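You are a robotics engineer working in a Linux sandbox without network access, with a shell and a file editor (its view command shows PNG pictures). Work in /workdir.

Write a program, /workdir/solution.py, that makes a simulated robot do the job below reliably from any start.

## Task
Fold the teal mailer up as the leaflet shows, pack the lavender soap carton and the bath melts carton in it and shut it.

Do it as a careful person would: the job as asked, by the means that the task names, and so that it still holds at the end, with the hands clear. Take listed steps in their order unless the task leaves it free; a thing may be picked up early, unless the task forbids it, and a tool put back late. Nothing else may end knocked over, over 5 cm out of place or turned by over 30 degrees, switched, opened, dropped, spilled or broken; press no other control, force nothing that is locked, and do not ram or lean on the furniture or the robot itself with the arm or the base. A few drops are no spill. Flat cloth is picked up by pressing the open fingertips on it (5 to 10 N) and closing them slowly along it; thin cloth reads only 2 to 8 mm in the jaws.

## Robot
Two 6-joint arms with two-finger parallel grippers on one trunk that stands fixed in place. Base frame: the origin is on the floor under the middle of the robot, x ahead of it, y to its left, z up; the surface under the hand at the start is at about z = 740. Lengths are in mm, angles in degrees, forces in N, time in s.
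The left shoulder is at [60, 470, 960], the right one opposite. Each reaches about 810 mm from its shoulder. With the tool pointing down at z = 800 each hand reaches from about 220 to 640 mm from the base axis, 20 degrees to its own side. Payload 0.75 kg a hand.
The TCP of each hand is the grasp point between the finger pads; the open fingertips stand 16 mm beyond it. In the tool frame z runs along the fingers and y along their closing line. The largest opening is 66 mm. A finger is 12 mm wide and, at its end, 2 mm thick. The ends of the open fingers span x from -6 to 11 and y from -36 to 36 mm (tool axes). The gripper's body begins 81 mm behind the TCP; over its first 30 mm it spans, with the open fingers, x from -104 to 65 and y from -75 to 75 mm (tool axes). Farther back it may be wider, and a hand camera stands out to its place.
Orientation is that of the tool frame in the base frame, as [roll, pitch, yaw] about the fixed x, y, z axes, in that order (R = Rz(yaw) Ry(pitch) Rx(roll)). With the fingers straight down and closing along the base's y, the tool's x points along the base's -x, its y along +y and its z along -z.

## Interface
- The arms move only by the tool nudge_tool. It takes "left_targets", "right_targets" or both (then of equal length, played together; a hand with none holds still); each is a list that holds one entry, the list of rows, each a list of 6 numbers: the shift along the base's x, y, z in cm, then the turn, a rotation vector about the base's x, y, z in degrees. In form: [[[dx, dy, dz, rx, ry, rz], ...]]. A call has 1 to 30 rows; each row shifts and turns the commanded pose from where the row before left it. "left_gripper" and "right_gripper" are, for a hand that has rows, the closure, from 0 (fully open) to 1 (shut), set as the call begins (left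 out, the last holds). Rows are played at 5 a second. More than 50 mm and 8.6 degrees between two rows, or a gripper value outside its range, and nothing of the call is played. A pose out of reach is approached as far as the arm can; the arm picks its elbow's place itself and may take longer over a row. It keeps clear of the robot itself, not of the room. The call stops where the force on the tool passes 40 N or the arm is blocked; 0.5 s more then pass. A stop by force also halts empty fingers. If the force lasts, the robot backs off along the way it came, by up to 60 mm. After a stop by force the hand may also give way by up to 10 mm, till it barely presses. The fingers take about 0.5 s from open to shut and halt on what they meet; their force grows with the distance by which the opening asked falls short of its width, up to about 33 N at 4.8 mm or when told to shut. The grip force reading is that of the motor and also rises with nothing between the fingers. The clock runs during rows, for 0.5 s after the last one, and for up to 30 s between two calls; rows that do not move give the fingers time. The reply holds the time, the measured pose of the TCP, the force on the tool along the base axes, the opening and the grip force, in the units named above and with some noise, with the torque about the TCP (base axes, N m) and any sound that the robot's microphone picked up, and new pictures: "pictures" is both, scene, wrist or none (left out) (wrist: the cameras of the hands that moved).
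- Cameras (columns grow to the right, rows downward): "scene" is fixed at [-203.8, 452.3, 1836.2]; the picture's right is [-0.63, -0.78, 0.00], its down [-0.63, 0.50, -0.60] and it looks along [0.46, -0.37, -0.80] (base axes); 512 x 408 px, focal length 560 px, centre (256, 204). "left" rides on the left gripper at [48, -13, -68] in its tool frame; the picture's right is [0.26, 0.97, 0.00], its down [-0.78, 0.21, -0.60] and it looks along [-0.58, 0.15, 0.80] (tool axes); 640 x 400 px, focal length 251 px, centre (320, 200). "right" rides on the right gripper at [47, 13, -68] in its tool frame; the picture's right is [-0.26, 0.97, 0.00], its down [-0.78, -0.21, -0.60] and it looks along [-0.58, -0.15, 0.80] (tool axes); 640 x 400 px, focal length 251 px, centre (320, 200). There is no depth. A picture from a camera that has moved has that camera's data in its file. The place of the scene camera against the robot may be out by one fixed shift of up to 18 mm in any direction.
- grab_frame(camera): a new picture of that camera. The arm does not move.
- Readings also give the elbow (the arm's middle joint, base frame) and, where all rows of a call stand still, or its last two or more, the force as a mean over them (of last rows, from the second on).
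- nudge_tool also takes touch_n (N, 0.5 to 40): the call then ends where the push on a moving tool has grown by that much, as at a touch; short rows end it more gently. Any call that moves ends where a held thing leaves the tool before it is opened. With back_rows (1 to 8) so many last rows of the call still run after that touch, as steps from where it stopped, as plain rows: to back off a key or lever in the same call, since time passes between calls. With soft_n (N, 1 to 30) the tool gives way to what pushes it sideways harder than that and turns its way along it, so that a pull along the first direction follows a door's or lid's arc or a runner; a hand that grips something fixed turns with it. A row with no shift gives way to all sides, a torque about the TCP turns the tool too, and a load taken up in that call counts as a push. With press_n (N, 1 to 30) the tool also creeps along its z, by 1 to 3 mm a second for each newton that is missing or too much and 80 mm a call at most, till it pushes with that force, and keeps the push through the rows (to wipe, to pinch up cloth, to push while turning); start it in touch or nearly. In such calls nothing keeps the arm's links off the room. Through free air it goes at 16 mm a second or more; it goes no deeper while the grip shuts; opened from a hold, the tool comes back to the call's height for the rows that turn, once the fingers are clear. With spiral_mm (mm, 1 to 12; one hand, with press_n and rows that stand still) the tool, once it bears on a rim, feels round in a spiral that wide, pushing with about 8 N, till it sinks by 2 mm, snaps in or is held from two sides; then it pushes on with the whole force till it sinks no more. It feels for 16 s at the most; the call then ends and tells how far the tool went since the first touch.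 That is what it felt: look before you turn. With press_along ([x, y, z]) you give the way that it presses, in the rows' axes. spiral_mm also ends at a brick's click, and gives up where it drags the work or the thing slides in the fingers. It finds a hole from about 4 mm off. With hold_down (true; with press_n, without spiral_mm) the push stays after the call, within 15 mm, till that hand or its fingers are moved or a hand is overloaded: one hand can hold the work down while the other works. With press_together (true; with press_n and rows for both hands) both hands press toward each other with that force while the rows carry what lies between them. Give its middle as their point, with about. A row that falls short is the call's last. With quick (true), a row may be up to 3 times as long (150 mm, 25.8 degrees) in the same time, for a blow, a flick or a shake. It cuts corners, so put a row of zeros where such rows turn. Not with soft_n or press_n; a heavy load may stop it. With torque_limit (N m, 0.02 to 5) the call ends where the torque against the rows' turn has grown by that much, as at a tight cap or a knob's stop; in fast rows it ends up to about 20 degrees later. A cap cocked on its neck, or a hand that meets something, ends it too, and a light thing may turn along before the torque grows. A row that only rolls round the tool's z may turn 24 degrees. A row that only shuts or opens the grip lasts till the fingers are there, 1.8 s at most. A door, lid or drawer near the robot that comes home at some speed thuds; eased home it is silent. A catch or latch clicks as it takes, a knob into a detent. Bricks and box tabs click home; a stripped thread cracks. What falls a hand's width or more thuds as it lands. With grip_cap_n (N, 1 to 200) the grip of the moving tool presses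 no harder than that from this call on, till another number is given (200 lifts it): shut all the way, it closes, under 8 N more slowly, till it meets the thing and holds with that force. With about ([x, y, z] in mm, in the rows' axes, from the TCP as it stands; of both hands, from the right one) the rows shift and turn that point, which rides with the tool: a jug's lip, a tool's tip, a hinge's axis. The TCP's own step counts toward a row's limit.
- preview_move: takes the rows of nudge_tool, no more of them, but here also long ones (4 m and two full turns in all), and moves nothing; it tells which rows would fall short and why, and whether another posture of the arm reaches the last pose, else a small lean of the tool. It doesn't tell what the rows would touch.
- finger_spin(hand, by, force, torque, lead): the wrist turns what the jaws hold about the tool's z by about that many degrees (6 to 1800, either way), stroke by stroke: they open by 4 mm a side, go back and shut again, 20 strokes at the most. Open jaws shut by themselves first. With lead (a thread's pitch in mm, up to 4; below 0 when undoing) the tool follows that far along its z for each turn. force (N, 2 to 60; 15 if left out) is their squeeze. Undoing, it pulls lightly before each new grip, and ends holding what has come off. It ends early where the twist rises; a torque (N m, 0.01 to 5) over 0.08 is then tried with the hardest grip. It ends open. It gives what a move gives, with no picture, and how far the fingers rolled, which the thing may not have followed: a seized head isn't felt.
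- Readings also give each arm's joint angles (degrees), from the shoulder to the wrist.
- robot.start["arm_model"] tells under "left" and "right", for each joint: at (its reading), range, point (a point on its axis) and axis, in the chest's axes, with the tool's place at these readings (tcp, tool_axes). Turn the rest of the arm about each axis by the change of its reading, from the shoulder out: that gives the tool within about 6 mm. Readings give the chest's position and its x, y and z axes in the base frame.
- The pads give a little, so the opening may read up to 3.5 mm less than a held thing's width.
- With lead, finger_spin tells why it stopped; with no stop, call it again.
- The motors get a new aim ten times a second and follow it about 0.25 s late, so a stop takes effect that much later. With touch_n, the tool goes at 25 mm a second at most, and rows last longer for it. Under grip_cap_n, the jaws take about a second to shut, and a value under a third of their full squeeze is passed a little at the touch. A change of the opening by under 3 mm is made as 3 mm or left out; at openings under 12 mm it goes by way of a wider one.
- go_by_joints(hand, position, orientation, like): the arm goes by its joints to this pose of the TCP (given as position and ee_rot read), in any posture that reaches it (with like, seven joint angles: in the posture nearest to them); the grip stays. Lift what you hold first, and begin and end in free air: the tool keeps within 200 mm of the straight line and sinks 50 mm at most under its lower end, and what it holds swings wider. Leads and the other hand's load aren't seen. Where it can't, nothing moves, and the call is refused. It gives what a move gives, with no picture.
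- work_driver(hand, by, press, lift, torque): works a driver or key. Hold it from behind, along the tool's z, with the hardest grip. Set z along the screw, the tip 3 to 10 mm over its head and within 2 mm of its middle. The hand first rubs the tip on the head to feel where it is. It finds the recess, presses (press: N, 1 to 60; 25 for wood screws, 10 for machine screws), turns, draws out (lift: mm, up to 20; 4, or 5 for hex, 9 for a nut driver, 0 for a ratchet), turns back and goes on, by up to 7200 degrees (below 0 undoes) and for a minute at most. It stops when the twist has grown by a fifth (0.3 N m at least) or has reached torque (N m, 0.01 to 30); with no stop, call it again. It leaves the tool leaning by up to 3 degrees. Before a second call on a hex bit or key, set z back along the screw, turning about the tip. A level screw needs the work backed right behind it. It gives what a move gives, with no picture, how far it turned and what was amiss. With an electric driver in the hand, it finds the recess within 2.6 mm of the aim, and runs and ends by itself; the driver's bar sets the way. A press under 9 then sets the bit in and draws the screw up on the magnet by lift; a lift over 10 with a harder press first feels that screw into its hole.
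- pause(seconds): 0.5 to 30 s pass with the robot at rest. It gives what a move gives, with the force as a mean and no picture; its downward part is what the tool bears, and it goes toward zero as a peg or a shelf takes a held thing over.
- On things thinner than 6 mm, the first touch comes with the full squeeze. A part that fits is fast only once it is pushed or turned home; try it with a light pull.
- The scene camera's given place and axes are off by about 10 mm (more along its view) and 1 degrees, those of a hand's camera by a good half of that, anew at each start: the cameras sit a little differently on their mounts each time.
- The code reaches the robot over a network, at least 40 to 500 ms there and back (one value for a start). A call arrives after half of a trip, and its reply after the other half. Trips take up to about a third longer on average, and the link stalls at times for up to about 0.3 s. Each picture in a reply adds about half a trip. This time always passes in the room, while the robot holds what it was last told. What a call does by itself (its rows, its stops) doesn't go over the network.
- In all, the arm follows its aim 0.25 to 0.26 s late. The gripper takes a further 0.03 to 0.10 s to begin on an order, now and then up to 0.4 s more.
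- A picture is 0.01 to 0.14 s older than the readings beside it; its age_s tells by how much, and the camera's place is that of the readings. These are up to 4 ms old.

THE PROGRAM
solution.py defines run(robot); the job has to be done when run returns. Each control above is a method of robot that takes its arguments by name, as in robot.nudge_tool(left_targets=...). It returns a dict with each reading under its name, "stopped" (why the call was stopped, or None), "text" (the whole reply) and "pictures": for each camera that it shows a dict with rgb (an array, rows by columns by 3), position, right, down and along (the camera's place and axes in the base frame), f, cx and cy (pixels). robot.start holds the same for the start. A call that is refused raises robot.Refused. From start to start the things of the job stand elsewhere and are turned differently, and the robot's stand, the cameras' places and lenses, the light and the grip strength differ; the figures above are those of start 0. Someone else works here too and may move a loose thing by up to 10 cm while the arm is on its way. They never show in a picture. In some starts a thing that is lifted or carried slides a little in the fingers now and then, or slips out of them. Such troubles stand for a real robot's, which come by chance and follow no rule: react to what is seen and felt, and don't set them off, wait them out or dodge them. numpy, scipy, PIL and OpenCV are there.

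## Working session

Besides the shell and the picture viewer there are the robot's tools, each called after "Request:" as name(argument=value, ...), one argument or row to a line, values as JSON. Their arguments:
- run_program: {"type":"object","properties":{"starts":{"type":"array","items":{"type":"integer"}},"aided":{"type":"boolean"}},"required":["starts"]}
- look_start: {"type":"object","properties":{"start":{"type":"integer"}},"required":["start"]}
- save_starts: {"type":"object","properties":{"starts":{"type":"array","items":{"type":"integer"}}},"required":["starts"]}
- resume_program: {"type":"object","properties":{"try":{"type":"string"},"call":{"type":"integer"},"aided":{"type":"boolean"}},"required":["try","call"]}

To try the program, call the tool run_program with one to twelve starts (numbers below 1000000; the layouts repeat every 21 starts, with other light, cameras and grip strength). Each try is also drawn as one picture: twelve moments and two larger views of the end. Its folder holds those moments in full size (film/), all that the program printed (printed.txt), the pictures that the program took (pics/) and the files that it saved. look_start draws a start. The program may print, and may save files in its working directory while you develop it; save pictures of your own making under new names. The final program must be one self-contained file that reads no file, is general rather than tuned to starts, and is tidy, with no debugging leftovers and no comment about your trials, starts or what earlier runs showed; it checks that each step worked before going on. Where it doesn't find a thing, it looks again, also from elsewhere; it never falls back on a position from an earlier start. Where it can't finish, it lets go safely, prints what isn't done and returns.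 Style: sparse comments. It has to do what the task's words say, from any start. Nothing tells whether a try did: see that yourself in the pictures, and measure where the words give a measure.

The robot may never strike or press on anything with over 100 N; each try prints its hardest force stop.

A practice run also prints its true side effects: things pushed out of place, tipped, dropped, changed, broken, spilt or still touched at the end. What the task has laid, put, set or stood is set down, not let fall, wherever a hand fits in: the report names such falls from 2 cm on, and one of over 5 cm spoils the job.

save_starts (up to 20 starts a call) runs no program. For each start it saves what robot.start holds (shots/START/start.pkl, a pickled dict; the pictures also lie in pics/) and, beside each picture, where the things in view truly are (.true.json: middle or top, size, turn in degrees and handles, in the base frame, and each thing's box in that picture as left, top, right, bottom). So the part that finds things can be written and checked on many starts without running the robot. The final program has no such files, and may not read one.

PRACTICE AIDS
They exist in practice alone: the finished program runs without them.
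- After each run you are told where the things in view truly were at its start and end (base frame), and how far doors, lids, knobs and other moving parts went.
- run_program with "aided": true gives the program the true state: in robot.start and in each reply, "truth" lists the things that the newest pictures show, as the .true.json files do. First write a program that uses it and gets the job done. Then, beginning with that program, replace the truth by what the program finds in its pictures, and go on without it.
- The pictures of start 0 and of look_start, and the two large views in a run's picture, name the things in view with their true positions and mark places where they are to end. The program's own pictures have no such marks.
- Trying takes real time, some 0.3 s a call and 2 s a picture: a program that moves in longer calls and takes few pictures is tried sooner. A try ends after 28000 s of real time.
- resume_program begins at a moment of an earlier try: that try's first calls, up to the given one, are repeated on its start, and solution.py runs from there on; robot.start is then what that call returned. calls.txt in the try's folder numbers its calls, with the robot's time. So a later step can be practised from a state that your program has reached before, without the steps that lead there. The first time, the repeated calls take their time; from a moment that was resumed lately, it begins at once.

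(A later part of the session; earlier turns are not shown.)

```bash
cd /workdir && wc -l src/*.py && grep -n "self.hold(" src/f_job.py
```

```text
  121 src/a_kin.py
  190 src/b_arm.py
  102 src/c_box.py
  333 src/d_see.py
  833 src/f_job.py
 1579 total
319:        self.hold(other(hand), 10, -30, 42, 0, 90)
347:        self.hold(other(hand), 150, 10, 42, 8, 90)
359:        self.hold(other(hand), 20, -84, 14, 8, 90)
386:        self.hold(other(hand), 27, -4, 27, -18, 90, 20, lean=5)
406:        self.hold(other(hand), 102, 22, 38, 0, 90)
433:        self.hold(hand, 44, -8, 18, -30, 90, lean=lean)
644:        self.hold(other(hand), 90.5, -4, 41, 0, 90, 20, RIM)
```

```bash
cd /workdir && cat src/f_job.py
```

```text
# ---------------------------------------------------------------- the job

NEAR, MIDDLE, FAR, WORK = Mailer(315, -25, -115), Mailer(375, -27, -117), Mailer(448, -35, -80), Mailer(405, 0, -90)
DECK = vec(185, 845)
RIM = 66.0
LOOKS = np.array([(36, -6, 111, 25, 54, -44), (21, -3, 121, 59, 58, -11), (43, 3, 97, 25, 60, 34)], float)
BACKWARD = vec(40, 21, 89, 6, 63, -126)
SURVEY = np.array([(17, 34, 102, 57, 71, 111), (35, 41, 84, 6, 102, -56), (3, 12, 145, 86, 49, -56), (34, 39, 77, 33, 57, -122),
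                   (39, 28, 97, 3, 25, 11), (58, 36, 98, -52, 60, -74), (74, -7, 136, -69, 54, -9), LOOKS[1]])
PRIES = (33, 6), (33, 7.5), (35, 5), (35, 9), (None, None)
FLAT = np.r_[50, 50, 20, [0.2] * len(CREASES)]


def other(hand):
    return HANDS[hand == 'left']


class Job:
    def __init__(self, robot):
        self.robot, self.body = robot, Body(robot)
        self.arms = self.body.arms
        self.sight, self.box = Sight(self.arms), None
        self.goods = Carton('lavender soap carton', (52, 76, 19), lavender), Carton('bath melts carton', (46, 70, 18), yellow)
        self.cartons, self.grasps, self.task, self.floor = {}, {}, None, np.zeros(3)
        self.folds = dict.fromkeys(CREASES, 0.0)

    def view(self, camera):
        reply = self.robot.grab_frame(camera=camera)
        return self.sight.view(reply['pictures'][camera], self.arms.get(camera))

    def look(self, posture):
        """Pictures from all cameras, with each hand that is free in that posture."""
        for hand, arm in self.arms.items():
            if not arm.push.any() and (arm.adrift or np.abs(arm.aim - posture).max() > 1):
                self.travel(hand, Way(q=posture), 66)
        return [self.view(camera) for camera in (*HANDS, 'scene')]

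    def survey(self):
        """Look at the flat blank from many sides, which tells where it is and how the arms and cameras err."""
        views = []
        for hand in HANDS:
            self.body.sync(hand, LOOKS[1])
        for k, q in enumerate(SURVEY):
            self.body.move(step=45, turn=12, grip=dict.fromkeys(HANDS, 66), **dict.fromkeys(HANDS, [Way(q=q), Way(q=q), Way()]))
            views += [self.view(camera) for camera in (*HANDS, 'scene')[:2 + k % 2]]
        for box in search(views, Mailer(0, 0, 0), range(170, 540, 20), range(-300, 301, 20), range(-180, 180, 10))[:3]:
            self.sight.forget(views)
            box = self.sight.fit(box, FLAT, views, reaches=(40, 30, 25, 20, 15, 10, 7, 5, 3, 2, 2, 2), learn=True)
            log('survey', box.state()[:3], ints(len(v.gap) for v in views), ints(100 * v.misfit(box) for v in views))
            if max(view.misfit(box) for view in views if view.arm) < 0.08:
                self.box = box
                break
        else:
            return
        for carton in self.goods:
            if not carton.find(views, 2.2):
                self.seek(carton)
        self.cartons = dict(zip(HANDS, sorted(self.goods, key=lambda c: -c.y)))

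    def locate(self, folds={}):
        """Find the mailer again after a step that should have given these folds."""
        more = self.look(BACKWARD)[:2] if any('ear' in crease for crease in folds) else []
        for posture in LOOKS:
            views = self.look(posture) + more
            box = self.sight.track(self.box.folded(self.folds), folds, views)
            record(self, box, folds, views)
            if min(box.folds[hand + ' outer'] for hand in HANDS) > 80 and box.folds['lid'] < 30:
                for carton in self.goods:
                    carton.inside = carton.lies_in(box, views) or carton.inside
            free = [view for view in views if not view.pressed]
            if all(self.agrees(view, box) for view in free) and overlap(free, box) > 8000:
                self.box = box
                for crease, hoped in {'back': self.folds['back'], **folds}.items():
                    self.folds[crease] = hoped if abs(box.folds[crease] - hoped) < 5 else box.folds[crease]
                return
        raise Failed('the mailer does not look as it should')

    def agrees(self, view, box):
        return view.misfit(box, [carton for carton in self.goods if carton.inside]) < 0.1

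    def confirm(self):
        """Before touching the mailer: is it still where it was?"""
        if not self.agrees(self.view('scene'), self.box):
            raise Failed('the mailer has moved')

    def seek(self, carton):
        """Look for a carton over both sides of the table."""
        views = []
        for x, y, camera in ((400, 330, -X), (300, 400, -X), (400, 230, X)):
            for hand, arm in self.arms.items():
                if not arm.push.any():
                    self.travel(hand, Way(vec(x, y * SIDE[hand], 980), aim_tool(-Z + 0.3 * X, camera + SIDE[hand] * Y)), 66)
            views += [self.view(camera) for camera in (*HANDS, 'scene')]
            if carton.find(views, 2.2):
                return
        if not carton.find(views, 8):
            raise Failed(f'the {carton.name} was not found')

    def tool(self, hand, tilt, bearing, camera):
        """Tool axes: leaning by tilt toward the hand's own side (bearing 0), the lid (90) or the robot (-90)."""
        out = -SIDE[hand] * self.box.U
        back = sin(tilt) * (cos(bearing) * out + sin(bearing) * self.box.V) + cos(tilt) * Z
        return aim_tool(-back, cos(camera) * out + sin(camera) * self.box.V)

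    def spot(self, hand, u, v, w=0.0, panel='base', folds=()):
        """A point of the mailer, with u counted toward that hand's side."""
        name = panel if panel in PANELS else f'{hand} {panel}'
        folds = {n if n in PANELS else f'{hand} {n}': a for n, a in dict(folds).items()}
        return self.box.folded(folds).at(-SIDE[hand] * u, v, w, name)

    def go(self, hand, ways, width=None, step=12, squeeze=200):
        """Play one hand's waypoints; if the other holds the mailer down, it braces against their pushes."""
        paths, holder = {hand: ways if isinstance(ways, list) else [ways]}, self.arms[other(hand)]
        pushes = [way.push * vec(1, 1, 0) for way in paths[hand]]
        if holder.push[2] < -12 and (np.any(pushes) or np.any(holder.push[:2])):
            paths[holder.hand] = [Way(push=holder.push[2] * Z - 0.8 * push) for push in pushes]
        self.body.move(step=step, grip=None if width is None else {hand: width}, squeeze=squeeze, **paths)

    def wait(self, seconds):
        self.body.take(self.robot.pause(seconds=seconds))

    def room(self, hand, postures):
        """How clear the hand is of the mailer, the other hand, the table and the deck in each posture."""
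        balls = [self.arms[hand].balls(q) for q in postures]
        centres, radii = np.vstack([c for c, _ in balls]), np.concatenate([r for _, r in balls])
        theirs, their_radii = self.arms[other(hand)].balls(self.arms[other(hand)].q)
        free = np.min([centres[:, 2] - TABLE, (np.linalg.norm(centres[:, None] - theirs, axis=2) - their_radii).min(1),
                       np.linalg.norm(np.maximum(centres[:, [0, 2]] - DECK, 0), axis=1), self.box.distance(centres)], axis=0)
        return (free - radii).reshape(len(postures), -1).min(1)

    def travel(self, hand, way, width=None, then=()):
        """Swing through free air to a waypoint, by a detour if the straight way is not clear."""
        arm, best = self.arms[hand], None
        if arm.adrift or arm.miss() > 8:
            arm.bias = np.zeros(6)
            self.body.sync(hand, arm.q)
        ends = arm.aim, arm.posture(way)
        enough = min(20, *(self.room(hand, ends) - 3))
        for back, out, up in ((0, 0, 0), (0, 0, 50), (0, 70, 30), (30, 70, 90), (30, 150, 60), (80, 150, 140)):
            shift = vec(-back, out * SIDE[hand], up)
            stops = [arm.solve(arm.pose(q)[0] + shift, arm.pose(q)[1], q)[0] for q in ends if up] + [ends[1]]
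            room = self.room(hand, np.vstack([np.linspace(a, b, 14) for a, b in zip([ends[0]] + stops, stops)])).min()
            if best is None or room > best[0]:
                best = room, stops
            if room >= enough:
                break
        if best[0] < enough:
            log('   tight travel', hand, round(best[0]), round(enough))
        self.body.move(step=45, turn=12, grip=None if width is None else {hand: width},
                       **{hand: [Way(q=q, point=way.point) for q in best[1]] + list(then)})

    def withdraw(self, hand, distance=60, out=0, width=None):
        """Take the hand back along its fingers and up, then out to its side."""
        arm = self.arms[hand]
        p, R = arm.pose(arm.aim)
        back, unwind = p + 8 * Z - distance * R[:, 2], SIDE[hand] * (arm.aim[5] - np.clip(arm.aim[5], -155, 155))
        self.go(hand, [Way(p + 8 * Z), Way(back), Way(back - out * SIDE[hand] * self.box.U, R @ rot(Z, unwind))], width, 25)

    def let_go(self):
        """Whatever was going on: stop pushing, let go and take both hands away."""
        for hand, arm in self.arms.items():
            grasp = self.grasps.pop(hand, None)
            if grasp and self.holds(hand, self.cartons[hand]):
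                self.put_back(hand, grasp)
            if self.box is None or (not arm.push.any() and self.room(hand, [arm.q])[0] > 25):
                continue
            if arm.adrift:
                self.body.sync(hand, arm.q)
            self.go(hand, Way(), min(arm.width + 14, 66))
            for distance in (70, 35, 0):
                try:
                    self.withdraw(hand, distance)
                    break
                except Failed:
                    self.body.sync(hand, arm.q)

    def fold(self, hand, crease):
        return self.box.folds[crease if crease in PANELS else f'{hand} {crease}']

    def plant(self, hand, p, force, point=TIP):
        """Set a fingertip down from just above and press; gives the place where it bears."""
        arm = self.arms[hand]
        self.go(hand, Way(p + 7 * Z, point=point), step=8)
        self.body.settle(hand, within=1.5)
        for depth in (0, 2, 4, 6, 8, 11):
            self.go(hand, [Way(p - depth * Z, point=point), Way(push=-min(force, 6) * Z, point=point)], step=4)
            at = arm.pose(point=point)[0]
            if arm.force[2] > 3.5 and at[2] > p[2] - depth - 0.3:
                break
        else:
            raise Failed(f'the {hand} hand found nothing to press on')
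        arm.aim = arm.solve(at, arm.pose(arm.aim)[1], arm.aim, point)[0]
        if force > 6:
            self.go(hand, Way(push=-force * Z, point=point))
        return at

    def hold(self, hand, u, v, tilt, bearing, camera, force=18, height=CARD, lean=0):
        """Press the mailer to the table with the fingertips, and see where it then lies."""
        R = self.tool(hand, tilt, bearing, camera)
        p = self.spot(hand, u, v, height)
        self.travel(hand, Way(p + 20 * Z - 85 * R[:, 2], R), 0)
        self.confirm()
        self.go(hand, Way(p + 20 * Z), step=40)
        self.plant(hand, p + 2.5 * sin(tilt) * Z, force)
        if lean:
            self.lean(hand, lean)
        self.locate()
        if np.linalg.norm(self.spot(hand, u, v, height) - p) > 15:
            raise Failed('the mailer has moved')

    def drag(self, goal, grips, tools):
        """Slide the mailer to a new place under a fingertip of each hand."""
        start, force = self.box, 9
        for h in HANDS:
            p, R = start.at(*grips[h]), tools[h]
            self.travel(h, Way(p + 20 * Z - 85 * R[:, 2], R), 0, [Way(p + 20 * Z)])
        self.confirm()
        first = {h: self.plant(h, start.at(*grips[h]) + 2.5 * Z, force) for h in HANDS}
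        paths = {h: [] for h in HANDS}
        for t in np.linspace(0, 1, 5)[1:]:
            box = Mailer(start.x + (goal.x - start.x) * t, start.y + (goal.y - start.y) * t, start.yaw + wrap(goal.yaw - start.yaw) * t)
            turn = box.R @ start.R.T
            for h, path in paths.items():
                p = box.at(0, 0) + turn @ (first[h] - start.at(0, 0))
                path.append(Way(p, tools[h], force * (0.6 * unit(p - (path[-1].p if path else first[h]) + 1e-6) - Z)))
        self.body.move(step=14, **paths)
        show(self.body, 'dragged', *HANDS)
        self.body.move(**{h: Way(push=-3 * Z) for h in HANDS})
        ends = {h: self.arms[h].pose() for h in HANDS}
        was, now = first['left'] - first['right'], ends['left'][0] - ends['right'][0]
        turn = np.degrees(np.arctan2(cross(was, now)[2], was @ now))
        p = (ends['left'][0] + ends['right'][0]) / 2 + rot(Z, turn) @ (start.at(0, 0) - (first['left'] + first['right']) / 2)
        self.box = Mailer(p[0], p[1], start.yaw + turn, start.folds)
        self.body.move(step=25, **{h: [Way(p + 8 * Z), Way(p + 20 * Z - 85 * R[:, 2])] for h, (p, R) in ends.items()})

    def bring(self, goal):
        """Drag the flat blank toward the goal, as far as one stroke can turn it."""
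        inside = np.argwhere(cv2.distanceTransform((CHART[::8, ::8] >= 0).astype('u1'), cv2.DIST_L2, 5) > 11)[::5, ::-1] * 2.0 - 300
        turn, grips = wrap(goal.yaw - self.box.yaw), {}
        if abs(turn) > 55:
            yaw = self.box.yaw + 55 * np.sign(turn)
            span = inside @ rot(Z, yaw)[:2, :2].T
            goal = Mailer(*(vec(365, 0) - (span.min(0) + span.max(0)) / 2), yaw)
        places = np.array([inside @ box.R[:2, :2].T + (box.x, box.y) for box in (self.box, goal)])
        for h in HANDS:
            best = places.mean(1, keepdims=True) * (0, 0.8) + (370, 140 * SIDE[h])
            grips[h] = *inside[(np.sum((places - best) ** 2, 2) + 20 * np.maximum(290 - places[..., 0], 0) ** 2).sum(0).argmin()], CARD
        self.drag(goal, grips, {h: aim_tool(-Z - 0.25 * SIDE[h] * Y, SIDE[h] * Y - X) for h in HANDS})

    def shift(self, goal):
        """Drag the mailer, with its back wall up, by its side flaps or its finished side walls."""
        tools = {h: aim_tool(-Z - 0.25 * SIDE[h] * Y + 0.05 * self.box.V, SIDE[h] * (Y - self.box.U)) for h in HANDS}
        self.drag(goal, {h: (-SIDE[h] * 90, -15, RIM) if self.fold(h, 'outer') > 80 else (-SIDE[h] * 180, -8, CARD) for h in HANDS}, tools)

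    def slide(self, hand, shift):
        """Take the mailer along under the fingertip that holds it."""
        arm = self.arms[hand]
        self.go(hand, Way(push=-9 * Z))
        self.go(hand, [Way(push=5 * unit(shift) - 9 * Z), Way(arm.pose(arm.aim)[0] + shift, push=5 * unit(shift) - 9 * Z), Way(push=-3 * Z)], step=16)
        self.box = Mailer(self.box.x + shift[0], self.box.y + shift[1], self.box.yaw, self.box.folds)

    def pry(self, hand, edge, out, pivot, axis, camera, angle, force):
        """Raise a flat panel's edge by friction and ease it back, so that it keeps a bend."""
        arm, holder, width = self.arms[hand], self.arms[other(hand)], 24
        R = aim_tool(-cos(11) * Z - sin(11) * out, camera)
        point, along = finger(R, out, width), np.cross(Z, out)
        inward = along * np.clip(unit(holder.pose()[0] - edge) @ along, -0.15, 0.15) - out
        pivot = pivot * vec(1, 1, 0) + TABLE * Z
< truncated lines 271-556 >
...outer') < 28:
                self.raise_side(hand)
                self.locate({f'{hand} outer': 43})
        if self.fold(hand, 'outer') < 28:
            raise Failed('the side wall does not stay up')
        if loose and self.fold(hand, 'back') < 84:
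            self.right_wall(hand, 'back')
        self.roll_wall(hand)
        self.withdraw(other(hand), 80, 130)

    def hold_wall(self, hand):
        """Take the side wall between the fingers and hold it down."""
        R = rot(self.box.U, 30) @ self.tool(hand, 0, 0, 90)
        p = self.spot(hand, 89.5, 0, 51)
        self.travel(hand, Way(p - 60 * R[:, 2], R), 40, [Way(p)])
        self.go(hand, Way(), 0)
        self.wait(0.5)
        show(self.body, f'wall {self.arms[hand].width}', hand)
        self.go(hand, Way(push=-15 * Z))

    def leave_wall(self, hand):
        self.go(hand, Way())
        self.go(hand, Way(), 36)
        self.withdraw(hand, 60, 130)

    def fold_tuck(self, hand):
        """Take the tuck flap by its faces from the side and turn it over."""
        side = -SIDE[hand] * self.box.U

        def way(angle, back=0):
            box = self.box.folded({'tuck': angle})
            up = box.frame('tuck')[1][:, 1]
            R = aim_tool(-cos(8) * side - sin(8) * up, up)
            return Way(box.at(-SIDE[hand] * 54, 265, CARD / 2, 'tuck') - back * R[:, 2], R)
        rest = self.box.folds['tuck']
        self.travel(hand, way(rest, 50), 50, [way(rest)])
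        self.go(hand, Way(), 0)
        self.wait(0.5)
        show(self.body, f'pinched {self.arms[hand].width}', hand)
        self.go(hand, [way(a) for a in np.linspace(rest, 128, 7)[1:]])
        self.wait(5)
        snap(self.body, 'tuck', hand, az=200)
        show(self.body, 'turned', hand)
        self.go(hand, [way(a) for a in (110, 92, 74)])
        self.go(hand, Way(), 30)
        self.go(hand, way(74, 100), step=20)

    def fold_wing(self, hand):
        """Push the lid's wing round with one finger and squeeze it against the lid with both."""
        front, side = -self.box.V, -SIDE[hand] * self.box.U

        def way(angle, width, bearing, force=0.0, gap=0.5, u=124):
            R = self.tool(hand, 68, bearing, 180)
            w = self.bend(hand, 'wing', u, 170, {'wing': angle}, R, force, gap)
            w.point = finger(R, front, width)
            return w
        self.travel(hand, way(self.box.folds[hand + ' wing'], 64, 10, 0, 24), 64)
        for angle, bearing, force in ((20, 10, 2.5), (45, 8, 3), (70, 4, 3), (95, 0, 3.5), (120, 0, 5), (135, 0, 6)):
            self.go(hand, way(angle, 64, bearing, force, u=121))
            show(self.body, 'round', hand)
        snap(self.body, 'round', hand, az=200, el=60)
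        for width, u, force in ((31, 53, 4), (21, 48, 2), (12, 46, 0.5)):
            R = self.tool(hand, 68, 0, 180)
            self.go(hand, Way(self.spot(hand, u, 174, width / 2, 'lid'), R, -force * side), width)
            show(self.body, f'squeeze {self.arms[hand].width}', hand)
        self.wait(6)
        snap(self.body, 'squeezed', hand, az=200, el=60)
        self.go(hand, Way(self.spot(hand, 54, 174, 9, 'lid')), 26)
        self.go(hand, Way(self.spot(hand, 70, 176, 11, 'lid')), 34)
        show(self.body, 'half out', hand)
        self.go(hand, [Way(self.spot(hand, 100, 178, 12, 'lid')), Way(self.spot(hand, 170, 190, 13, 'lid'))], step=15)

    def fold_flaps(self, hand):
        self.hold_wall(other(hand))
        self.locate()
        if self.fold(hand, 'tuck') < 55:
            self.fold_tuck(hand)
            self.locate({'tuck': 72})
        if self.fold(hand, 'wing') < 86:
            self.fold_wing(hand)
        self.leave_wall(other(hand))

    def shut(self, hand):
        """Straddle the lid's front edge, which keeps the tuck flap turned in, and bring the lid down."""
        def way(lid, tuck, width, gap=0.5, force=0.0):
            R = rot(self.box.U, 0.42 * lid) @ self.tool(hand, 36 - 0.25 * lid, 0, 0)
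            w = self.bend(hand, 'tuck', -6, 256, {'lid': lid, 'tuck': tuck}, R, 0, gap)
            return Way(w.p, R, -force * self.box.folded({'lid': lid}).frame('lid')[1][:, 1], finger(R, -self.box.V, width))
        self.hold(other(hand), 90.5, -4, 41, 0, 90, 20, RIM)
        show(self.body, 'held', other(hand))
        lid, tuck = self.box.folds['lid'], self.box.folds['tuck']
        self.travel(hand, way(lid, tuck, 46, 22), 46)
        for a, t, width, force in ((lid, tuck, 46, 1), (lid, 98, 40, 4), (lid + 5, 114, 31, 6), (20, 116, 28, 6), (35, 116, 27, 6), (50, 116, 27, 6),
                                   (58, 116, 27, 6), (64, 116, 27, 5), (68, 114, 28, 4)):
            self.go(hand, way(a, t, width, 0.5, force), width)
            show(self.body, f'shut {a:.0f} w{self.arms[hand].width}', hand)
            if a in (20, 68):
                snap(self.body, 'shut', hand, az=270, el=10)
        R = rot(self.box.U, -4) @ self.tool(hand, 20, 0, 0)
        for a, width in ((72, 36), (80, 48), (90, 48)):
            point = finger(R, self.box.V, width)
            self.go(hand, Way(self.spot(hand, -6, 207, 0, 'lid', {'lid': a}), R, -3 * Z, point), width)
            show(self.body, 'down', hand)
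        for f in (7, 10, 14):
            self.go(hand, Way(push=-f * Z, point=point))
            show(self.body, 'press', hand)
        snap(self.body, 'pressed', hand, az=270, el=10)
        self.withdraw(other(hand), 60, 80)
        self.withdraw(hand, 60, 150)

    def pick(self, hand, carton, plan):
        """Look at the carton from just above it and grip it. The plan gives the grasp for where it then lies."""
        arm, grasp = self.arms[hand], plan()
        for _ in range(5):
            self.travel(hand, Way(grasp.p - 80 * grasp.R[:, 2], grasp.R), 66)
            self.body.settle(hand, within=2)
            if not carton.find([self.view(hand)], 2.2) and not carton.find([self.view('scene')], 2.2):
                self.seek(carton)
                self.travel(hand, Way(q=LOOKS[0]))
            grasp, (p, R) = plan(), arm.pose()
            log('   carton', vec(carton.x, carton.y, carton.yaw), grasp.p - p - 80 * R[:, 2])
            if np.linalg.norm(grasp.p - p - 80 * R[:, 2]) > 20 or np.linalg.norm(log_rot(grasp.R @ R.T)) > 0.3:
                continue
            self.go(hand, Way(grasp.p + 28 * Z, grasp.R))
            self.body.settle(hand)
            self.go(hand, grasp, step=10)
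            self.go(hand, Way(), 0, squeeze=9)
            self.wait(0.7)
            show(self.body, f'gripped {arm.width}', hand)
            if self.holds(hand, carton):
                self.grasps[hand] = grasp
                return grasp
            self.go(hand, Way(), 66)
            self.go(hand, Way(grasp.p + 60 * Z))
        raise Failed(f'the {carton.name} could not be gripped')

    def holds(self, hand, carton):
        return -5 < self.arms[hand].width - carton.size[0] < 3

    def carry(self, hand, carton, ways, step):
        self.body.move(step=step, turn=10, **{hand: ways})
        if not self.holds(hand, carton):
            raise Failed(f'the {carton.name} slipped out')

    def put_back(self, hand, grasp):
        arm = self.arms[hand]
        if arm.adrift:
            self.body.sync(hand, arm.q)
        self.go(hand, Way(np.maximum(arm.pose()[0], (0, -999, TABLE + 105))))
        self.travel(hand, Way(grasp.p + 100 * Z, grasp.R), None, [Way(grasp.p + 18 * Z)])
        self.set_down(hand, grasp.p, 66)
        self.withdraw(hand, 75)

    def set_down(self, hand, p, width):
        self.body.settle(hand, within=1.5)
        self.go(hand, Way(p), step=6)
        show(self.body, 'down', hand)
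        self.go(hand, Way(), width)
        self.grasps.pop(hand, None)

    def park(self, hand):
        """Set this hand's carton down at the side, out of the way of the folding."""
        arm, carton = self.arms[hand], self.cartons[hand]
        lift = 25 if self.box.folds['back'] < 10 else 105
        spots = np.array([(350, y * SIDE[hand], TABLE + 6) for y in range(410, 511, 20)])
        goal = Way(spots[np.argmax(np.minimum(self.box.distance(spots), 65))])

        def plan():
            p, long = vec(carton.x, carton.y, TABLE + 6), rot(Z, carton.yaw)[:, 1]
            home = unit((vec(60, 470 * SIDE[hand], 0) - p) * (1, 1, 0))
            for lean in (0, 0.2, 0.4, 0.6):
                for camera in sorted((long, -long), key=lambda c: -c @ home):
                    R = aim_tool(-Z - lean * (0.6 * long * (home @ long) + 0.4 * home), camera)
                    for yaw in (90 + 40 * SIDE[hand], -90 + 40 * SIDE[hand]):
                        goal.R = rot(Z, yaw - carton.yaw) @ R
                        try:
                            q = np.array([arm.posture(Way(at, axes)) for at, axes in (
                                (p, R), (p - 80 * R[:, 2], R), (p + lift * Z, R), (goal.p, goal.R), (goal.p + lift * Z, goal.R))])
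                        except Failed:
                            continue
                        if np.abs(q[:, 5]).max() < 160 and q[:, 1].max() < 65 and q[:, 2].min() > 20:
                            return Way(p, R)
            raise Failed(f'the {carton.name} is out of reach')
        grasp = self.pick(hand, carton, plan)
        self.carry(hand, carton, [Way(grasp.p + 10 * Z), Way(grasp.p + lift * Z)], 15)
        ends = arm.aim, arm.posture(Way(goal.p + lift * Z, goal.R))
        ways = [Way(grasp.p + (goal.p - grasp.p) * t + lift * Z, arm.pose(ends[0] + (ends[1] - ends[0]) * t)[1]) for t in np.linspace(0, 1, 7)[1:]]
        self.carry(hand, carton, ways + [Way(goal.p + 18 * Z)], 25)
        self.set_down(hand, goal.p - Z, 66)
        self.withdraw(hand, 75)
        if not carton.find([self.view(hand)], 2.2):
            self.seek(carton)

    def pack(self, hand):
        """Lay this hand's carton on the floor of the box, on its own side."""
        carton, side = self.cartons[hand], -SIDE[hand] * self.box.U
        there = rot(self.box.U, 10) @ self.tool(hand, 0, 0, 90)

        def plan():
            R = min((rot(Z, carton.yaw - self.box.yaw + flip) @ there for flip in (0, 180)), key=lambda R: np.linalg.norm(log_rot(R @ there.T)))
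            return Way(vec(carton.x, carton.y, TABLE + 6) - 4 * unit(R[:, 0] * vec(1, 1, 0)), R)
        p, goal = self.pick(hand, carton, plan).p, self.spot(hand, 56 - carton.size[0] / 2, -3, CARD + 6)
        first = self.cartons[other(hand)]
        if first.inside and (goal - (first.x, first.y, 0)) @ side < 45:
            goal = goal + first.size[2] * Z
        self.carry(hand, carton, [Way(p + 15 * Z), Way(p + 105 * Z)], 20)
        over = Way(goal + 95 * Z - 20 * self.box.V, there)
        self.carry(hand, carton, [Way(q=self.arms[hand].posture(Way(over.p + 110 * side - 25 * self.box.V, there))), over], 30)
        self.body.settle(hand)
        show(self.body, 'over', hand)
        self.carry(hand, carton, [Way(goal + 70 * Z - 2 * self.box.V), Way(goal + 22 * Z)], 12)
        self.set_down(hand, goal, carton.size[0] + 7)
        self.go(hand, [Way(goal + 30 * Z), Way(goal + 85 * Z - 15 * self.box.V), Way(goal + 95 * Z - 30 * self.box.V + 140 * side)], step=20)

    def lies_at(self, goal, within):
        return abs(wrap(goal.yaw - self.box.yaw)) < within / 2.2 and np.linalg.norm(self.box.at(0, 0) - goal.at(0, 0)) < within

    def move_to(self, goal, within):
        """Drag the mailer, stroke by stroke, to where the next step needs it."""
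        flat = self.box.folds['back'] < 20
        for _ in range(7 if flat else 3):
            if self.lies_at(goal, within) or any(20 < self.fold(hand, 'outer') <= 80 for hand in HANDS):
                return
            (self.bring if flat else self.shift)(goal)
            self.locate({} if flat else {'back': min(self.folds['back'], 73)})
            show(self.body, '== moved')

    def achieve(self, task, step, done, folds={}, place=None, tries=3):
        """Try a step until the pictures show it done. A place is a goal for the mailer and how near it has to lie."""
        self.task, trouble = task, 'it did not work out'
        for attempt in range(tries):
            if done():
                break
            expected = {}
            try:
                if place:
                    self.move_to(place[0], min(place[1], 14) if attempt else place[1])
                expected = folds
                step()
            except (Failed, self.robot.Refused) as error:
                log('TROUBLE', task, repr(error))
                trouble = error
                self.let_go()
            if self.box:
                self.locate(expected)
            show(self.body, '== ' + task)
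        if not done():
            raise Failed(trouble)
        checkpoint(self.body, task)

    def achieve_folds(self, task, step, hand, place, **folds):
        """The same for creases, each given with the least fold that will do and the fold to expect."""
        folds = {n if n in PANELS else f'{hand} {n}'.replace('_', ' '): limits for n, limits in folds.items()}
        self.achieve(task, lambda: step(hand), lambda: all(self.box.folds[n] > least for n, (least, _) in folds.items()),
                     {n: expected for n, (_, expected) in folds.items()}, place)

    def parked(self, hand):
        carton = self.cartons[hand]
        return abs(carton.x - 350) < 25 and carton.y * SIDE[hand] > 390 and abs(wrap(2 * (carton.yaw - 90 - 40 * SIDE[hand]))) < 30

    def do(self):
        self.achieve('find the mailer and the cartons', self.survey, lambda: self.cartons)
        for hand in HANDS:
            self.achieve(f'move the {self.cartons[hand].name} aside', lambda: self.park(hand), lambda: self.parked(hand))
        self.achieve_folds('raise the back wall', self.raise_back, 'right', (NEAR, 15), back=(25, 40))
        self.achieve_folds('bend the front wall', self.start_front, 'right', (MIDDLE, 26), front=(13, 23))
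        self.achieve_folds('crease the back wall', self.crease_back, 'right', (MIDDLE, 28), back=(78, 88))
        self.achieve_folds('raise the front wall', self.raise_front, 'right', (FAR, 19), front=(38, 52))
        self.achieve_folds('crease the front wall', self.crease_front, 'right', (FAR, 30), front=(78, 90))
        for hand, within in zip(HANDS, (12, 20)):
            self.achieve_folds(f'fold the {hand} ears in', self.fold_ears, hand, (WORK, within), back_ear=(60, 82), front_ear=(60, 82))
        for hand in HANDS[::-1]:
            self.achieve_folds(f'roll the {hand} side wall', self.fold_side, hand, (WORK, 20), outer=(82, 90), top=(70, 90), inner=(70, 90))
        for hand in HANDS:
            self.achieve(f'pack the {self.cartons[hand].name}', lambda: self.pack(hand), lambda: self.cartons[hand].inside, place=(WORK, 22))
        for hand in HANDS[::-1]:
            self.achieve_folds(f'fold in the tuck flap and the {hand} wing', self.fold_flaps, hand, (WORK, 24), tuck=(55, 72), wing=(86, 97))
        self.achieve_folds('shut the lid', self.shut, 'left', (WORK, 24), lid=(84, 90))
```

```bash
cd /workdir && sed -n 268,560p src/f_job.py
```

```text
        point, along = finger(R, out, width), np.cross(Z, out)
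        inward = along * np.clip(unit(holder.pose()[0] - edge) @ along, -0.15, 0.15) - out
        pivot = pivot * vec(1, 1, 0) + TABLE * Z
        edge = edge * vec(1, 1, 0) + TABLE * Z

        def way(turn, push, back=0):
            p = self.floor + pivot + rot(axis, turn) @ (edge + back * out - pivot)
            return Way(p, rot(axis, 0.85 * turn) @ R, push * rot(axis, 0.7 * turn) @ inward, point)
        self.travel(hand, Way(edge + 6 * out + 45 * Z, R, point=point), width)
        self.floor = Z * (self.plant(hand, edge + 6 * out, 5, point) - edge)[2]
        self.go(hand, Way(edge + self.floor - out, push=7 * inward - 4 * Z, point=point))
        self.go(hand, Way(push=force * inward - 2 * Z, point=point))
        log('   edge felt', round((arm.pose(point=point)[0] - edge) @ out, 1))
        edge = edge + out * np.clip((arm.pose(point=point)[0] - edge) @ out, -5, 4)
        self.go(hand, [way(angle / 2, force), way(angle, force)], step=5)
        self.wait(4)
        slip = (way(angle, 0).p - arm.pose(point=point)[0]) @ rot(axis, angle) @ out
        show(self.body, f'pried {angle} slip {slip:.1f} floor {self.floor[2]:.1f}', hand)
        eased = [way(0.6 * angle - 3, force), way(0.6 * angle - 3, 0, 3)] if slip < 7 else [way(angle, 0, 3)]
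        away = edge + 12 * out + Z * (eased[-1].p - edge + 5)[2]
        self.go(hand, eased + [Way(away, R, point=point)], step=6)
        self.go(hand, Way(away + 10 * out + 50 * Z, point=point), step=25)

    def hook(self, hand, edge, out, R, depth, width=0, point=TIP):
        """Bring a fingertip down before a raised edge; gives the waypoint under that edge."""
        self.travel(hand, Way(edge + 16 * out + 30 * Z, R, point=point), width, [Way(edge + 10 * out + 3.5 * Z, point=point)])
        self.body.settle(hand)
        show(self.body, 'low', hand)
        return Way(edge - depth * out + 3.5 * Z, point=point)

    def bend(self, hand, panel, u, v, folds, R, force=0.0, gap=1.0):
        """Waypoint with the shut tips against the outside of a panel that is folded so far."""
        p, inward = self.spot(hand, u, v, -gap, panel, folds), self.spot(hand, u, v, 1 - gap, panel, folds)
        steep = max(0.0, (p - inward)[2] - 0.3) * 4 * (panel in ('front', 'lid'))
        return Way(np.maximum(p, (0, -999, TABLE + 8)), R, force * unit(inward - p - steep * Z))

    def crease(self, hand, way, seconds):
        """Push on till the tips have come to the waypoint, and give the crease time to set."""
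        arm, force = self.arms[hand], np.linalg.norm(way.push)
        inward = way.push / force
        for _ in range(5):
            short = (way.p - arm.pose()[0]) @ inward
            log('      short', round(short, 1), round(force, 1))
            if short < 1.5:
                break
            force += min(0.3 * short, 1.5)
            self.go(hand, Way(push=force * inward))
        self.wait(seconds)
        show(self.body, f'crease {force:.1f} short {(way.p - arm.pose()[0]) @ inward:.1f}', hand)

    def raise_back(self, hand):
        self.hold(other(hand), 10, -30, 42, 0, 90)
        for angle, force in PRIES:
            box, side = self.box, -SIDE[hand] * self.box.U
            if self.spot(hand, 77, 255, 0, 'tuck')[2] > TABLE + 11:
                break
            if angle is None:
                raise Failed('the lid does not come off the table')
            out = cos(20) * box.V + sin(20) * side
            self.pry(hand, self.spot(hand, 102, 215.6), out, box.at(0, 56.3), box.U, side - sin(20) * out, angle, force)
            self.locate({'back': 6})

        R = self.tool(hand, 59, 0, -90)
        point = finger(R, -Z, 66)
        ways = [self.hook(hand, self.spot(hand, 77, 255) + self.floor, side, R, 15, 66, point)]
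        for angle in (20, 40, 65, 90, 65, 42):
            R = aim_tool(self.tool(hand, 68, angle / 6, 0)[:, 2], rot(box.U, 0.75 * angle) @ -box.V)
            ways.append(Way(self.spot(hand, 58, 250, -3, 'lid', {'back': angle, 'lid': 7}), R, point=point))
        self.go(hand, ways[:5], step=16)
        self.wait(2)
        show(self.body, '90', hand)
        self.go(hand, ways[5:] + [Way(ways[-1].p + 45 * side + 15 * Z, point=point)], step=22)
        show(self.body, 'rel', hand)
        self.slide(other(hand), 60 * X)
        self.withdraw(other(hand))

    def crease_back(self, hand):
        def way(angle, u, v, gap, tilt, bearing=0, force=1.5):
            return self.bend(hand, 'lid', u, v, {'back': angle, 'lid': max(v - 120, 0) / 16}, self.tool(hand, tilt, bearing, bearing - 90), force, gap)
        self.hold(other(hand), 150, 10, 42, 8, 90)
        rest = self.box.folds['back']
        self.go(hand, [way(rest - 8, 125, 250, 10, 70, 0, 0), way(rest - 8, 60, 250, 10, 70, 0, 0)], 0, step=22)
        ways = [way(60, 55, 250, 8, 70), way(78, 55, 245, 6, 68, 15), way(93, 50, 195, 2, 60, 45), way(104, 40, 140, 2, 52, 52, 2),
                way(116, 30, 108, 2, 44, 45, 4), way(135, 25, 105, 2, 33, 35, 5.5), way(153, 25, 104, 2, 22, 30, 11)]
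        self.go(hand, ways, step=16)
        self.crease(hand, ways[-1], 6)
        self.go(hand, [Way(w.p, w.R) for w in ways[-2:2:-1]] + [way(74, 50, 150, 3, 56, 55, 0), way(66, 190, 165, 3, 45, 30, 0)], step=22)
        self.withdraw(other(hand))

    def start_front(self, hand):
        """Bend the front crease by holding the front wall down and tipping all the rest up by the tuck flap."""
        self.hold(other(hand), 20, -84, 14, 8, 90)
        box, side = self.box, -SIDE[hand] * self.box.U
        up = box.frame('tuck')[1][:, 1]
        p, R = self.spot(hand, 56, 252, CARD / 2, 'tuck'), aim_tool(-cos(34) * side - sin(34) * up, -up)
        pivot = box.at(0, -56.3, CARD / 2)

        def way(angle):
            turn = rot(box.U, angle)
            return Way(pivot + turn @ (p - pivot), turn @ R)
        self.travel(hand, Way(p - 55 * R[:, 2], R), 66, [way(0)])
        self.go(hand, Way(), 0)
        self.wait(0.5)
        show(self.body, f'pinched {self.arms[hand].width}', hand)
        self.go(hand, [way(a) for a in (12, 25, 38, 51)], step=18)
        self.wait(4)
        show(self.body, 'tipped', hand)
        snap(self.body, 'tipped', 'scene', az=250)
        snap(self.body, 'tipped', az=160)
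        self.go(hand, [way(38), way(25)], step=18)
        show(self.body, 'eased', hand)
        self.withdraw(other(hand), 70, 60)
        self.go(hand, [way(14), way(0)], step=18)
        show(self.body, 'down', hand)
        self.go(hand, Way(), 66)
        self.go(hand, Way(p - 70 * R[:, 2]), step=20)

    def raise_front(self, hand):
        self.hold(other(hand), 27, -4, 27, -18, 90, 20, lean=5)
        R = self.tool(hand, 42, -90, 0)
        point = finger(R, -Z, 66)
        ways = [self.hook(hand, self.spot(hand, 62, -116, 3), -self.box.V, R, 14, 66, point)]
        ways[0].push = 1.5 * self.box.V
        for angle, v, gap, force in ((35, -105, 7, 3), (55, -101, 3, 3.5), (75, -100, 1, 4.5), (98, -100, 1, 5)):
            ways.append(self.bend(hand, 'front', 62, v, {'front': angle}, R, force, gap))
            ways[-1].point = point
        for w in ways:
            self.go(hand, w, step=9)
            show(self.body, 'carry', hand)
        self.wait(2)
        self.go(hand, [Way(w.p, point=point) for w in ways[-2:1:-1]] + [Way(self.spot(hand, 70, -112, 30), point=point),
                                                                        Way(self.spot(hand, 90, -118, 90), point=point)], step=18)
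        self.lean(other(hand), -5)
        self.withdraw(other(hand), 70)

    def crease_front(self, hand):
        def way(angle, tilt, force=0.0, gap=4.0):
            return self.bend(hand, 'front', -28, -100, {'front': angle}, self.tool(hand, tilt, -90, -90), force, gap)
        self.hold(other(hand), 102, 22, 38, 0, 90)
        first = way(self.box.folds['front'], 36, 0, 22)
        self.travel(hand, Way(first.p - 45 * first.R[:, 2], first.R), 0, [first])
        ways = [way(70, 36, 3, 8), way(88, 36, 4), way(105, 36, 5), way(122, 37, 6), way(138, 38, 6.5), way(157, 38, 11)]
        for w in ways:
            self.go(hand, w, step=9)
            show(self.body, 'carry', hand)
        self.crease(hand, ways[-1], 6)
        self.go(hand, [Way(w.p, w.R) for w in ways[-2::-1]] + [Way(self.spot(hand, -20, -85, 95)), Way(self.spot(hand, 130, -85, 110))], step=16)
        self.withdraw(other(hand), 90)

    def right_wall(self, hand, wall):
        """Nudge the front or back wall upright again."""
        if wall == 'back':
            R = self.tool(hand, 60, 12, -80)
            ways = [self.bend(hand, 'wing', u, 185, {wall: angle, 'lid': 3, 'wing': 5}, R, force, 4) for u, angle, force in ((175, 66, 0), (112, 66, 0), (112, 100, 1))]
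        else:
            R = self.tool(hand, 56, -22, -36)
            ways = [self.bend(hand, wall, u, -100, {wall: angle}, R, force, 4) for u, angle, force in ((150, 62, 0), (78, 62, 0), (78, 102, 2))]
        self.travel(hand, ways[0], 0, ways[1:2])
        self.go(hand, [ways[2], ways[2]], step=14)
        show(self.body, 'nudge', hand)
        self.go(hand, [ways[1], ways[0]], step=18)
        self.folds[wall] = 90
        self.box = self.box.folded({wall: 90})

    def hold_floor(self, hand, lean=0):
        self.hold(hand, 44, -8, 18, -30, 90, lean=lean)

    def lean(self, hand, degrees):
        """Rock the holding hand toward the lid, whose wings then stand back from the ears."""
        arm = self.arms[hand]
        self.go(hand, Way(R=rot(self.box.U, -degrees) @ arm.pose(arm.aim)[1], push=arm.push))

    def fold_ear(self, hand, wall):
        s, ear = (1 if wall == 'back' else -1), wall + ' ear'
        first, last = (10, -20) if s > 0 else (-10, 5)

        def way(angle, force=0.0, gap=2.0, u=131):
            bearing = first + (last - first) * np.clip(angle / 110, 0, 1)
            R = self.tool(hand, 50 - angle / 35, bearing, 90 if s > 0 else bearing + min(angle, 0) / 2.5)
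            return self.bend(hand, ear, u, 86 if s > 0 else -73 - min(max(angle - 50, 0) / 4, 12), {ear: angle}, R, force, gap)
        rest = min(self.fold(hand, ear), -20 if s > 0 else -38)
        self.travel(hand, way(rest, 0, 16, 175), 0, [way(rest, 0, 16)])
        ways = [way(rest, 0, 6), way(rest / 2, 0.5, 5), way(5, 1, 5), way(30, 1.5, 5), way(60, 1.5), way(90, 2), way(115, 2), way(138, 2)]
        self.go(hand, ways)
        self.crease(hand, ways[-1], 6)
        self.go(hand, [way(115), way(90), way(65), Way(self.spot(hand, 175, 15 * s, 75))], step=18)

    def fold_ears(self, hand):
        self.hold_floor(other(hand), 24)
        for wall in ('back', 'front'):
            if self.fold(hand, wall + ' ear') < 60:
                self.fold_ear(hand, wall)
        self.lean(other(hand), -24)
        self.withdraw(other(hand), 80, 130)

    def wall_tool(self, hand, tilt, lean=None):
        lean = np.interp(tilt, (11, 18, 25, 32), (28, 26, 19, 14)) if lean is None else lean
        return rot(self.box.U, lean) @ self.tool(hand, tilt, 0, -90)

    def raise_side(self, hand):
        for angle, force in PRIES:
            side = -SIDE[hand] * self.box.U
            if self.spot(hand, 225, 0, 0, 'inner')[2] > TABLE + 11:
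                break
            if angle is None:
                raise Failed('the side flap does not come off the table')
            self.pry(hand, self.spot(hand, 225, -8), side, self.spot(hand, 156, 0), np.cross(side, Z), self.box.V, angle + 11, force + 0.5)
            self.locate({f'{hand} top': 4, f'{hand} inner': 16})
        R = self.wall_tool(hand, 60, 0)
        point = finger(R, -Z, 66)
        ways = [self.hook(hand, self.spot(hand, 223, -10) + self.floor, side, R, 38, 66, point)]
        for angle in (8, 25, 45, 65, 86):
            p = self.spot(hand, 178, -10, -1, 'inner', {'outer': angle, 'top': 20, 'inner': 3})
            ways.append(Way(p + self.floor, self.wall_tool(hand, 62 - angle / 4, angle / 5), point=point))
        for w in ways:
            self.go(hand, w, step=14)
            show(self.body, 'up', hand)
        self.wait(1)
        self.go(hand, [ways[-2], ways[-3], Way(ways[-3].p + 12 * side - 10 * Z, point=point),
                       Way(ways[-3].p + 75 * side + 50 * Z, point=point), Way(ways[-3].p + 115 * side + 25 * Z, point=point)], step=25)
        show(self.body, 'let go', hand)

    def roll_wall(self, hand):
        """Roll the side wall over the ears with one finger while the other keeps it upright, then pinch its foot."""
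        side = -SIDE[hand] * self.box.U
        rest, bent = self.fold(hand, 'outer'), self.fold(hand, 'top') + self.fold(hand, 'inner')

        def tool(tilt, twist=0):
            return rot(self.box.U, 7) @ self.tool(hand, tilt, 0, 90 + twist)

        def way(outer, turn, u, width, tilt, force=0.0, gap=0.5):
            top = np.clip(turn - min(max(bent, 22), 40), 4, 92)
            w = self.bend(hand, 'inner', u, -10, {'outer': outer, 'top': top, 'inner': turn - top}, tool(tilt, 0.49 * (outer - 90)), force, gap)
            w.point = finger(w.R, -side, width)
            return w

        def behind(outer, width, tilt, force=0.0, gap=0.5):
            w = self.bend(hand, 'outer', 156, -10, {'outer': outer}, tool(tilt, 2.8 * (20 - tilt)), force, gap)
            w.point = finger(w.R, side, width) - 10 * Z
            return w
        if bent < 65:
            start = way(rest, bent, 173, 44, 18)
            start.p += 6 * Z + side * (max((self.spot(hand, 225, 0, 0, 'inner') - start.p) @ side, 0) + 26)
            self.travel(hand, Way(start.p + 30 * Z + 10 * side, start.R, point=start.point), 44, [start])
            ways = [way(max(rest, 72), bent, 173, 44, 20, 1, 2), way(90, bent, 173, 44, 21, 2, 1), way(90, bent + 22, 173, 44, 21, 7, 1),
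                    way(90, 72, 173, 44, 21, 9, 1), way(90, 88, 174, 44, 21, 10, 1)]
            steps = (108, 175, 29, 20, 10), (122, 178, 27, 17, 8)
        else:
            start = behind(rest, 58, 30, 0, 7)
            self.travel(hand, Way(start.p + 50 * Z + 10 * side, start.R, point=start.point), 58)
            ways = [start, behind((rest + 90) / 2, 58, 26, 2), behind(90, 58, 20, 2)]
            steps = (108, 177, 29, 20, 6), (122, 178, 27, 17, 8)
        for w in ways:
            self.go(hand, w, step=12)
            show(self.body, 'over', hand)
        for turn, u, width, tilt, force in steps + ((134, 190, 31, 12, 4), (143, 204, 37, 9, 3), (150, 214, 37, 6, 2)):
            self.go(hand, way(90, turn, u, width, tilt, force), width, step=8)
            show(self.body, f'roll {turn} w{self.arms[hand].width}', hand)
        for width, z, tilt in ((28, 14, 2), (18, 16, 0)):
            self.go(hand, Way(self.spot(hand, 94.6 - width / 2, -10, z), tool(tilt)), width)
            show(self.body, f'shut w{self.arms[hand].width}', hand)
        clicks = self.body.clicks
        for squeeze in (8, 12, 16):
            self.go(hand, Way(self.spot(hand, 89.5, -10, 22), tool(-1)), 16)
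            self.go(hand, Way(), 0, squeeze=squeeze)
            self.wait(0.7)
            show(self.body, f'pinched w{self.arms[hand].width}', hand)
            for z in (16, 8):
                self.go(hand, Way(self.spot(hand, 89.5, -10, z), push=-1.3 * squeeze * Z), squeeze=squeeze, step=4)
                show(self.body, f'drawn w{self.arms[hand].width}', hand)
            self.go(hand, Way(push=-4 * Z))
            self.go(hand, Way(push=-4 * Z), 12)
            show(self.body, f'loose w{self.arms[hand].width}', hand)
            if self.body.clicks > clicks + 1:
                break
        self.go(hand, Way(), 26)
        self.go(hand, [Way(self.spot(hand, 90, -10, 50)), Way(self.spot(hand, 90, -10, 90))], step=16)
        self.go(hand, Way(self.spot(hand, 89, -12, 88), rot(self.box.U, 14) @ self.tool(hand, -1, 0, 25)), 0)
        self.plant(hand, self.spot(hand, 89, -12, 68), 19)
        show(self.body, f'seated {self.body.clicks}', hand)
        self.withdraw(hand, 60, 110)

    def fold_side(self, hand):
        self.hold_floor(other(hand))
        loose = self.fold(other(hand), 'outer') < 80
        for wall in ('front', 'back') if loose else ():
            self.right_wall(hand, wall)
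        for _ in range(2):
            if self.fold(hand, 'outer') < 28:
                self.raise_side(hand)
                self.locate({f'{hand} outer': 43})
        if self.fold(hand, 'outer') < 28:
            raise Failed('the side wall does not stay up')
```

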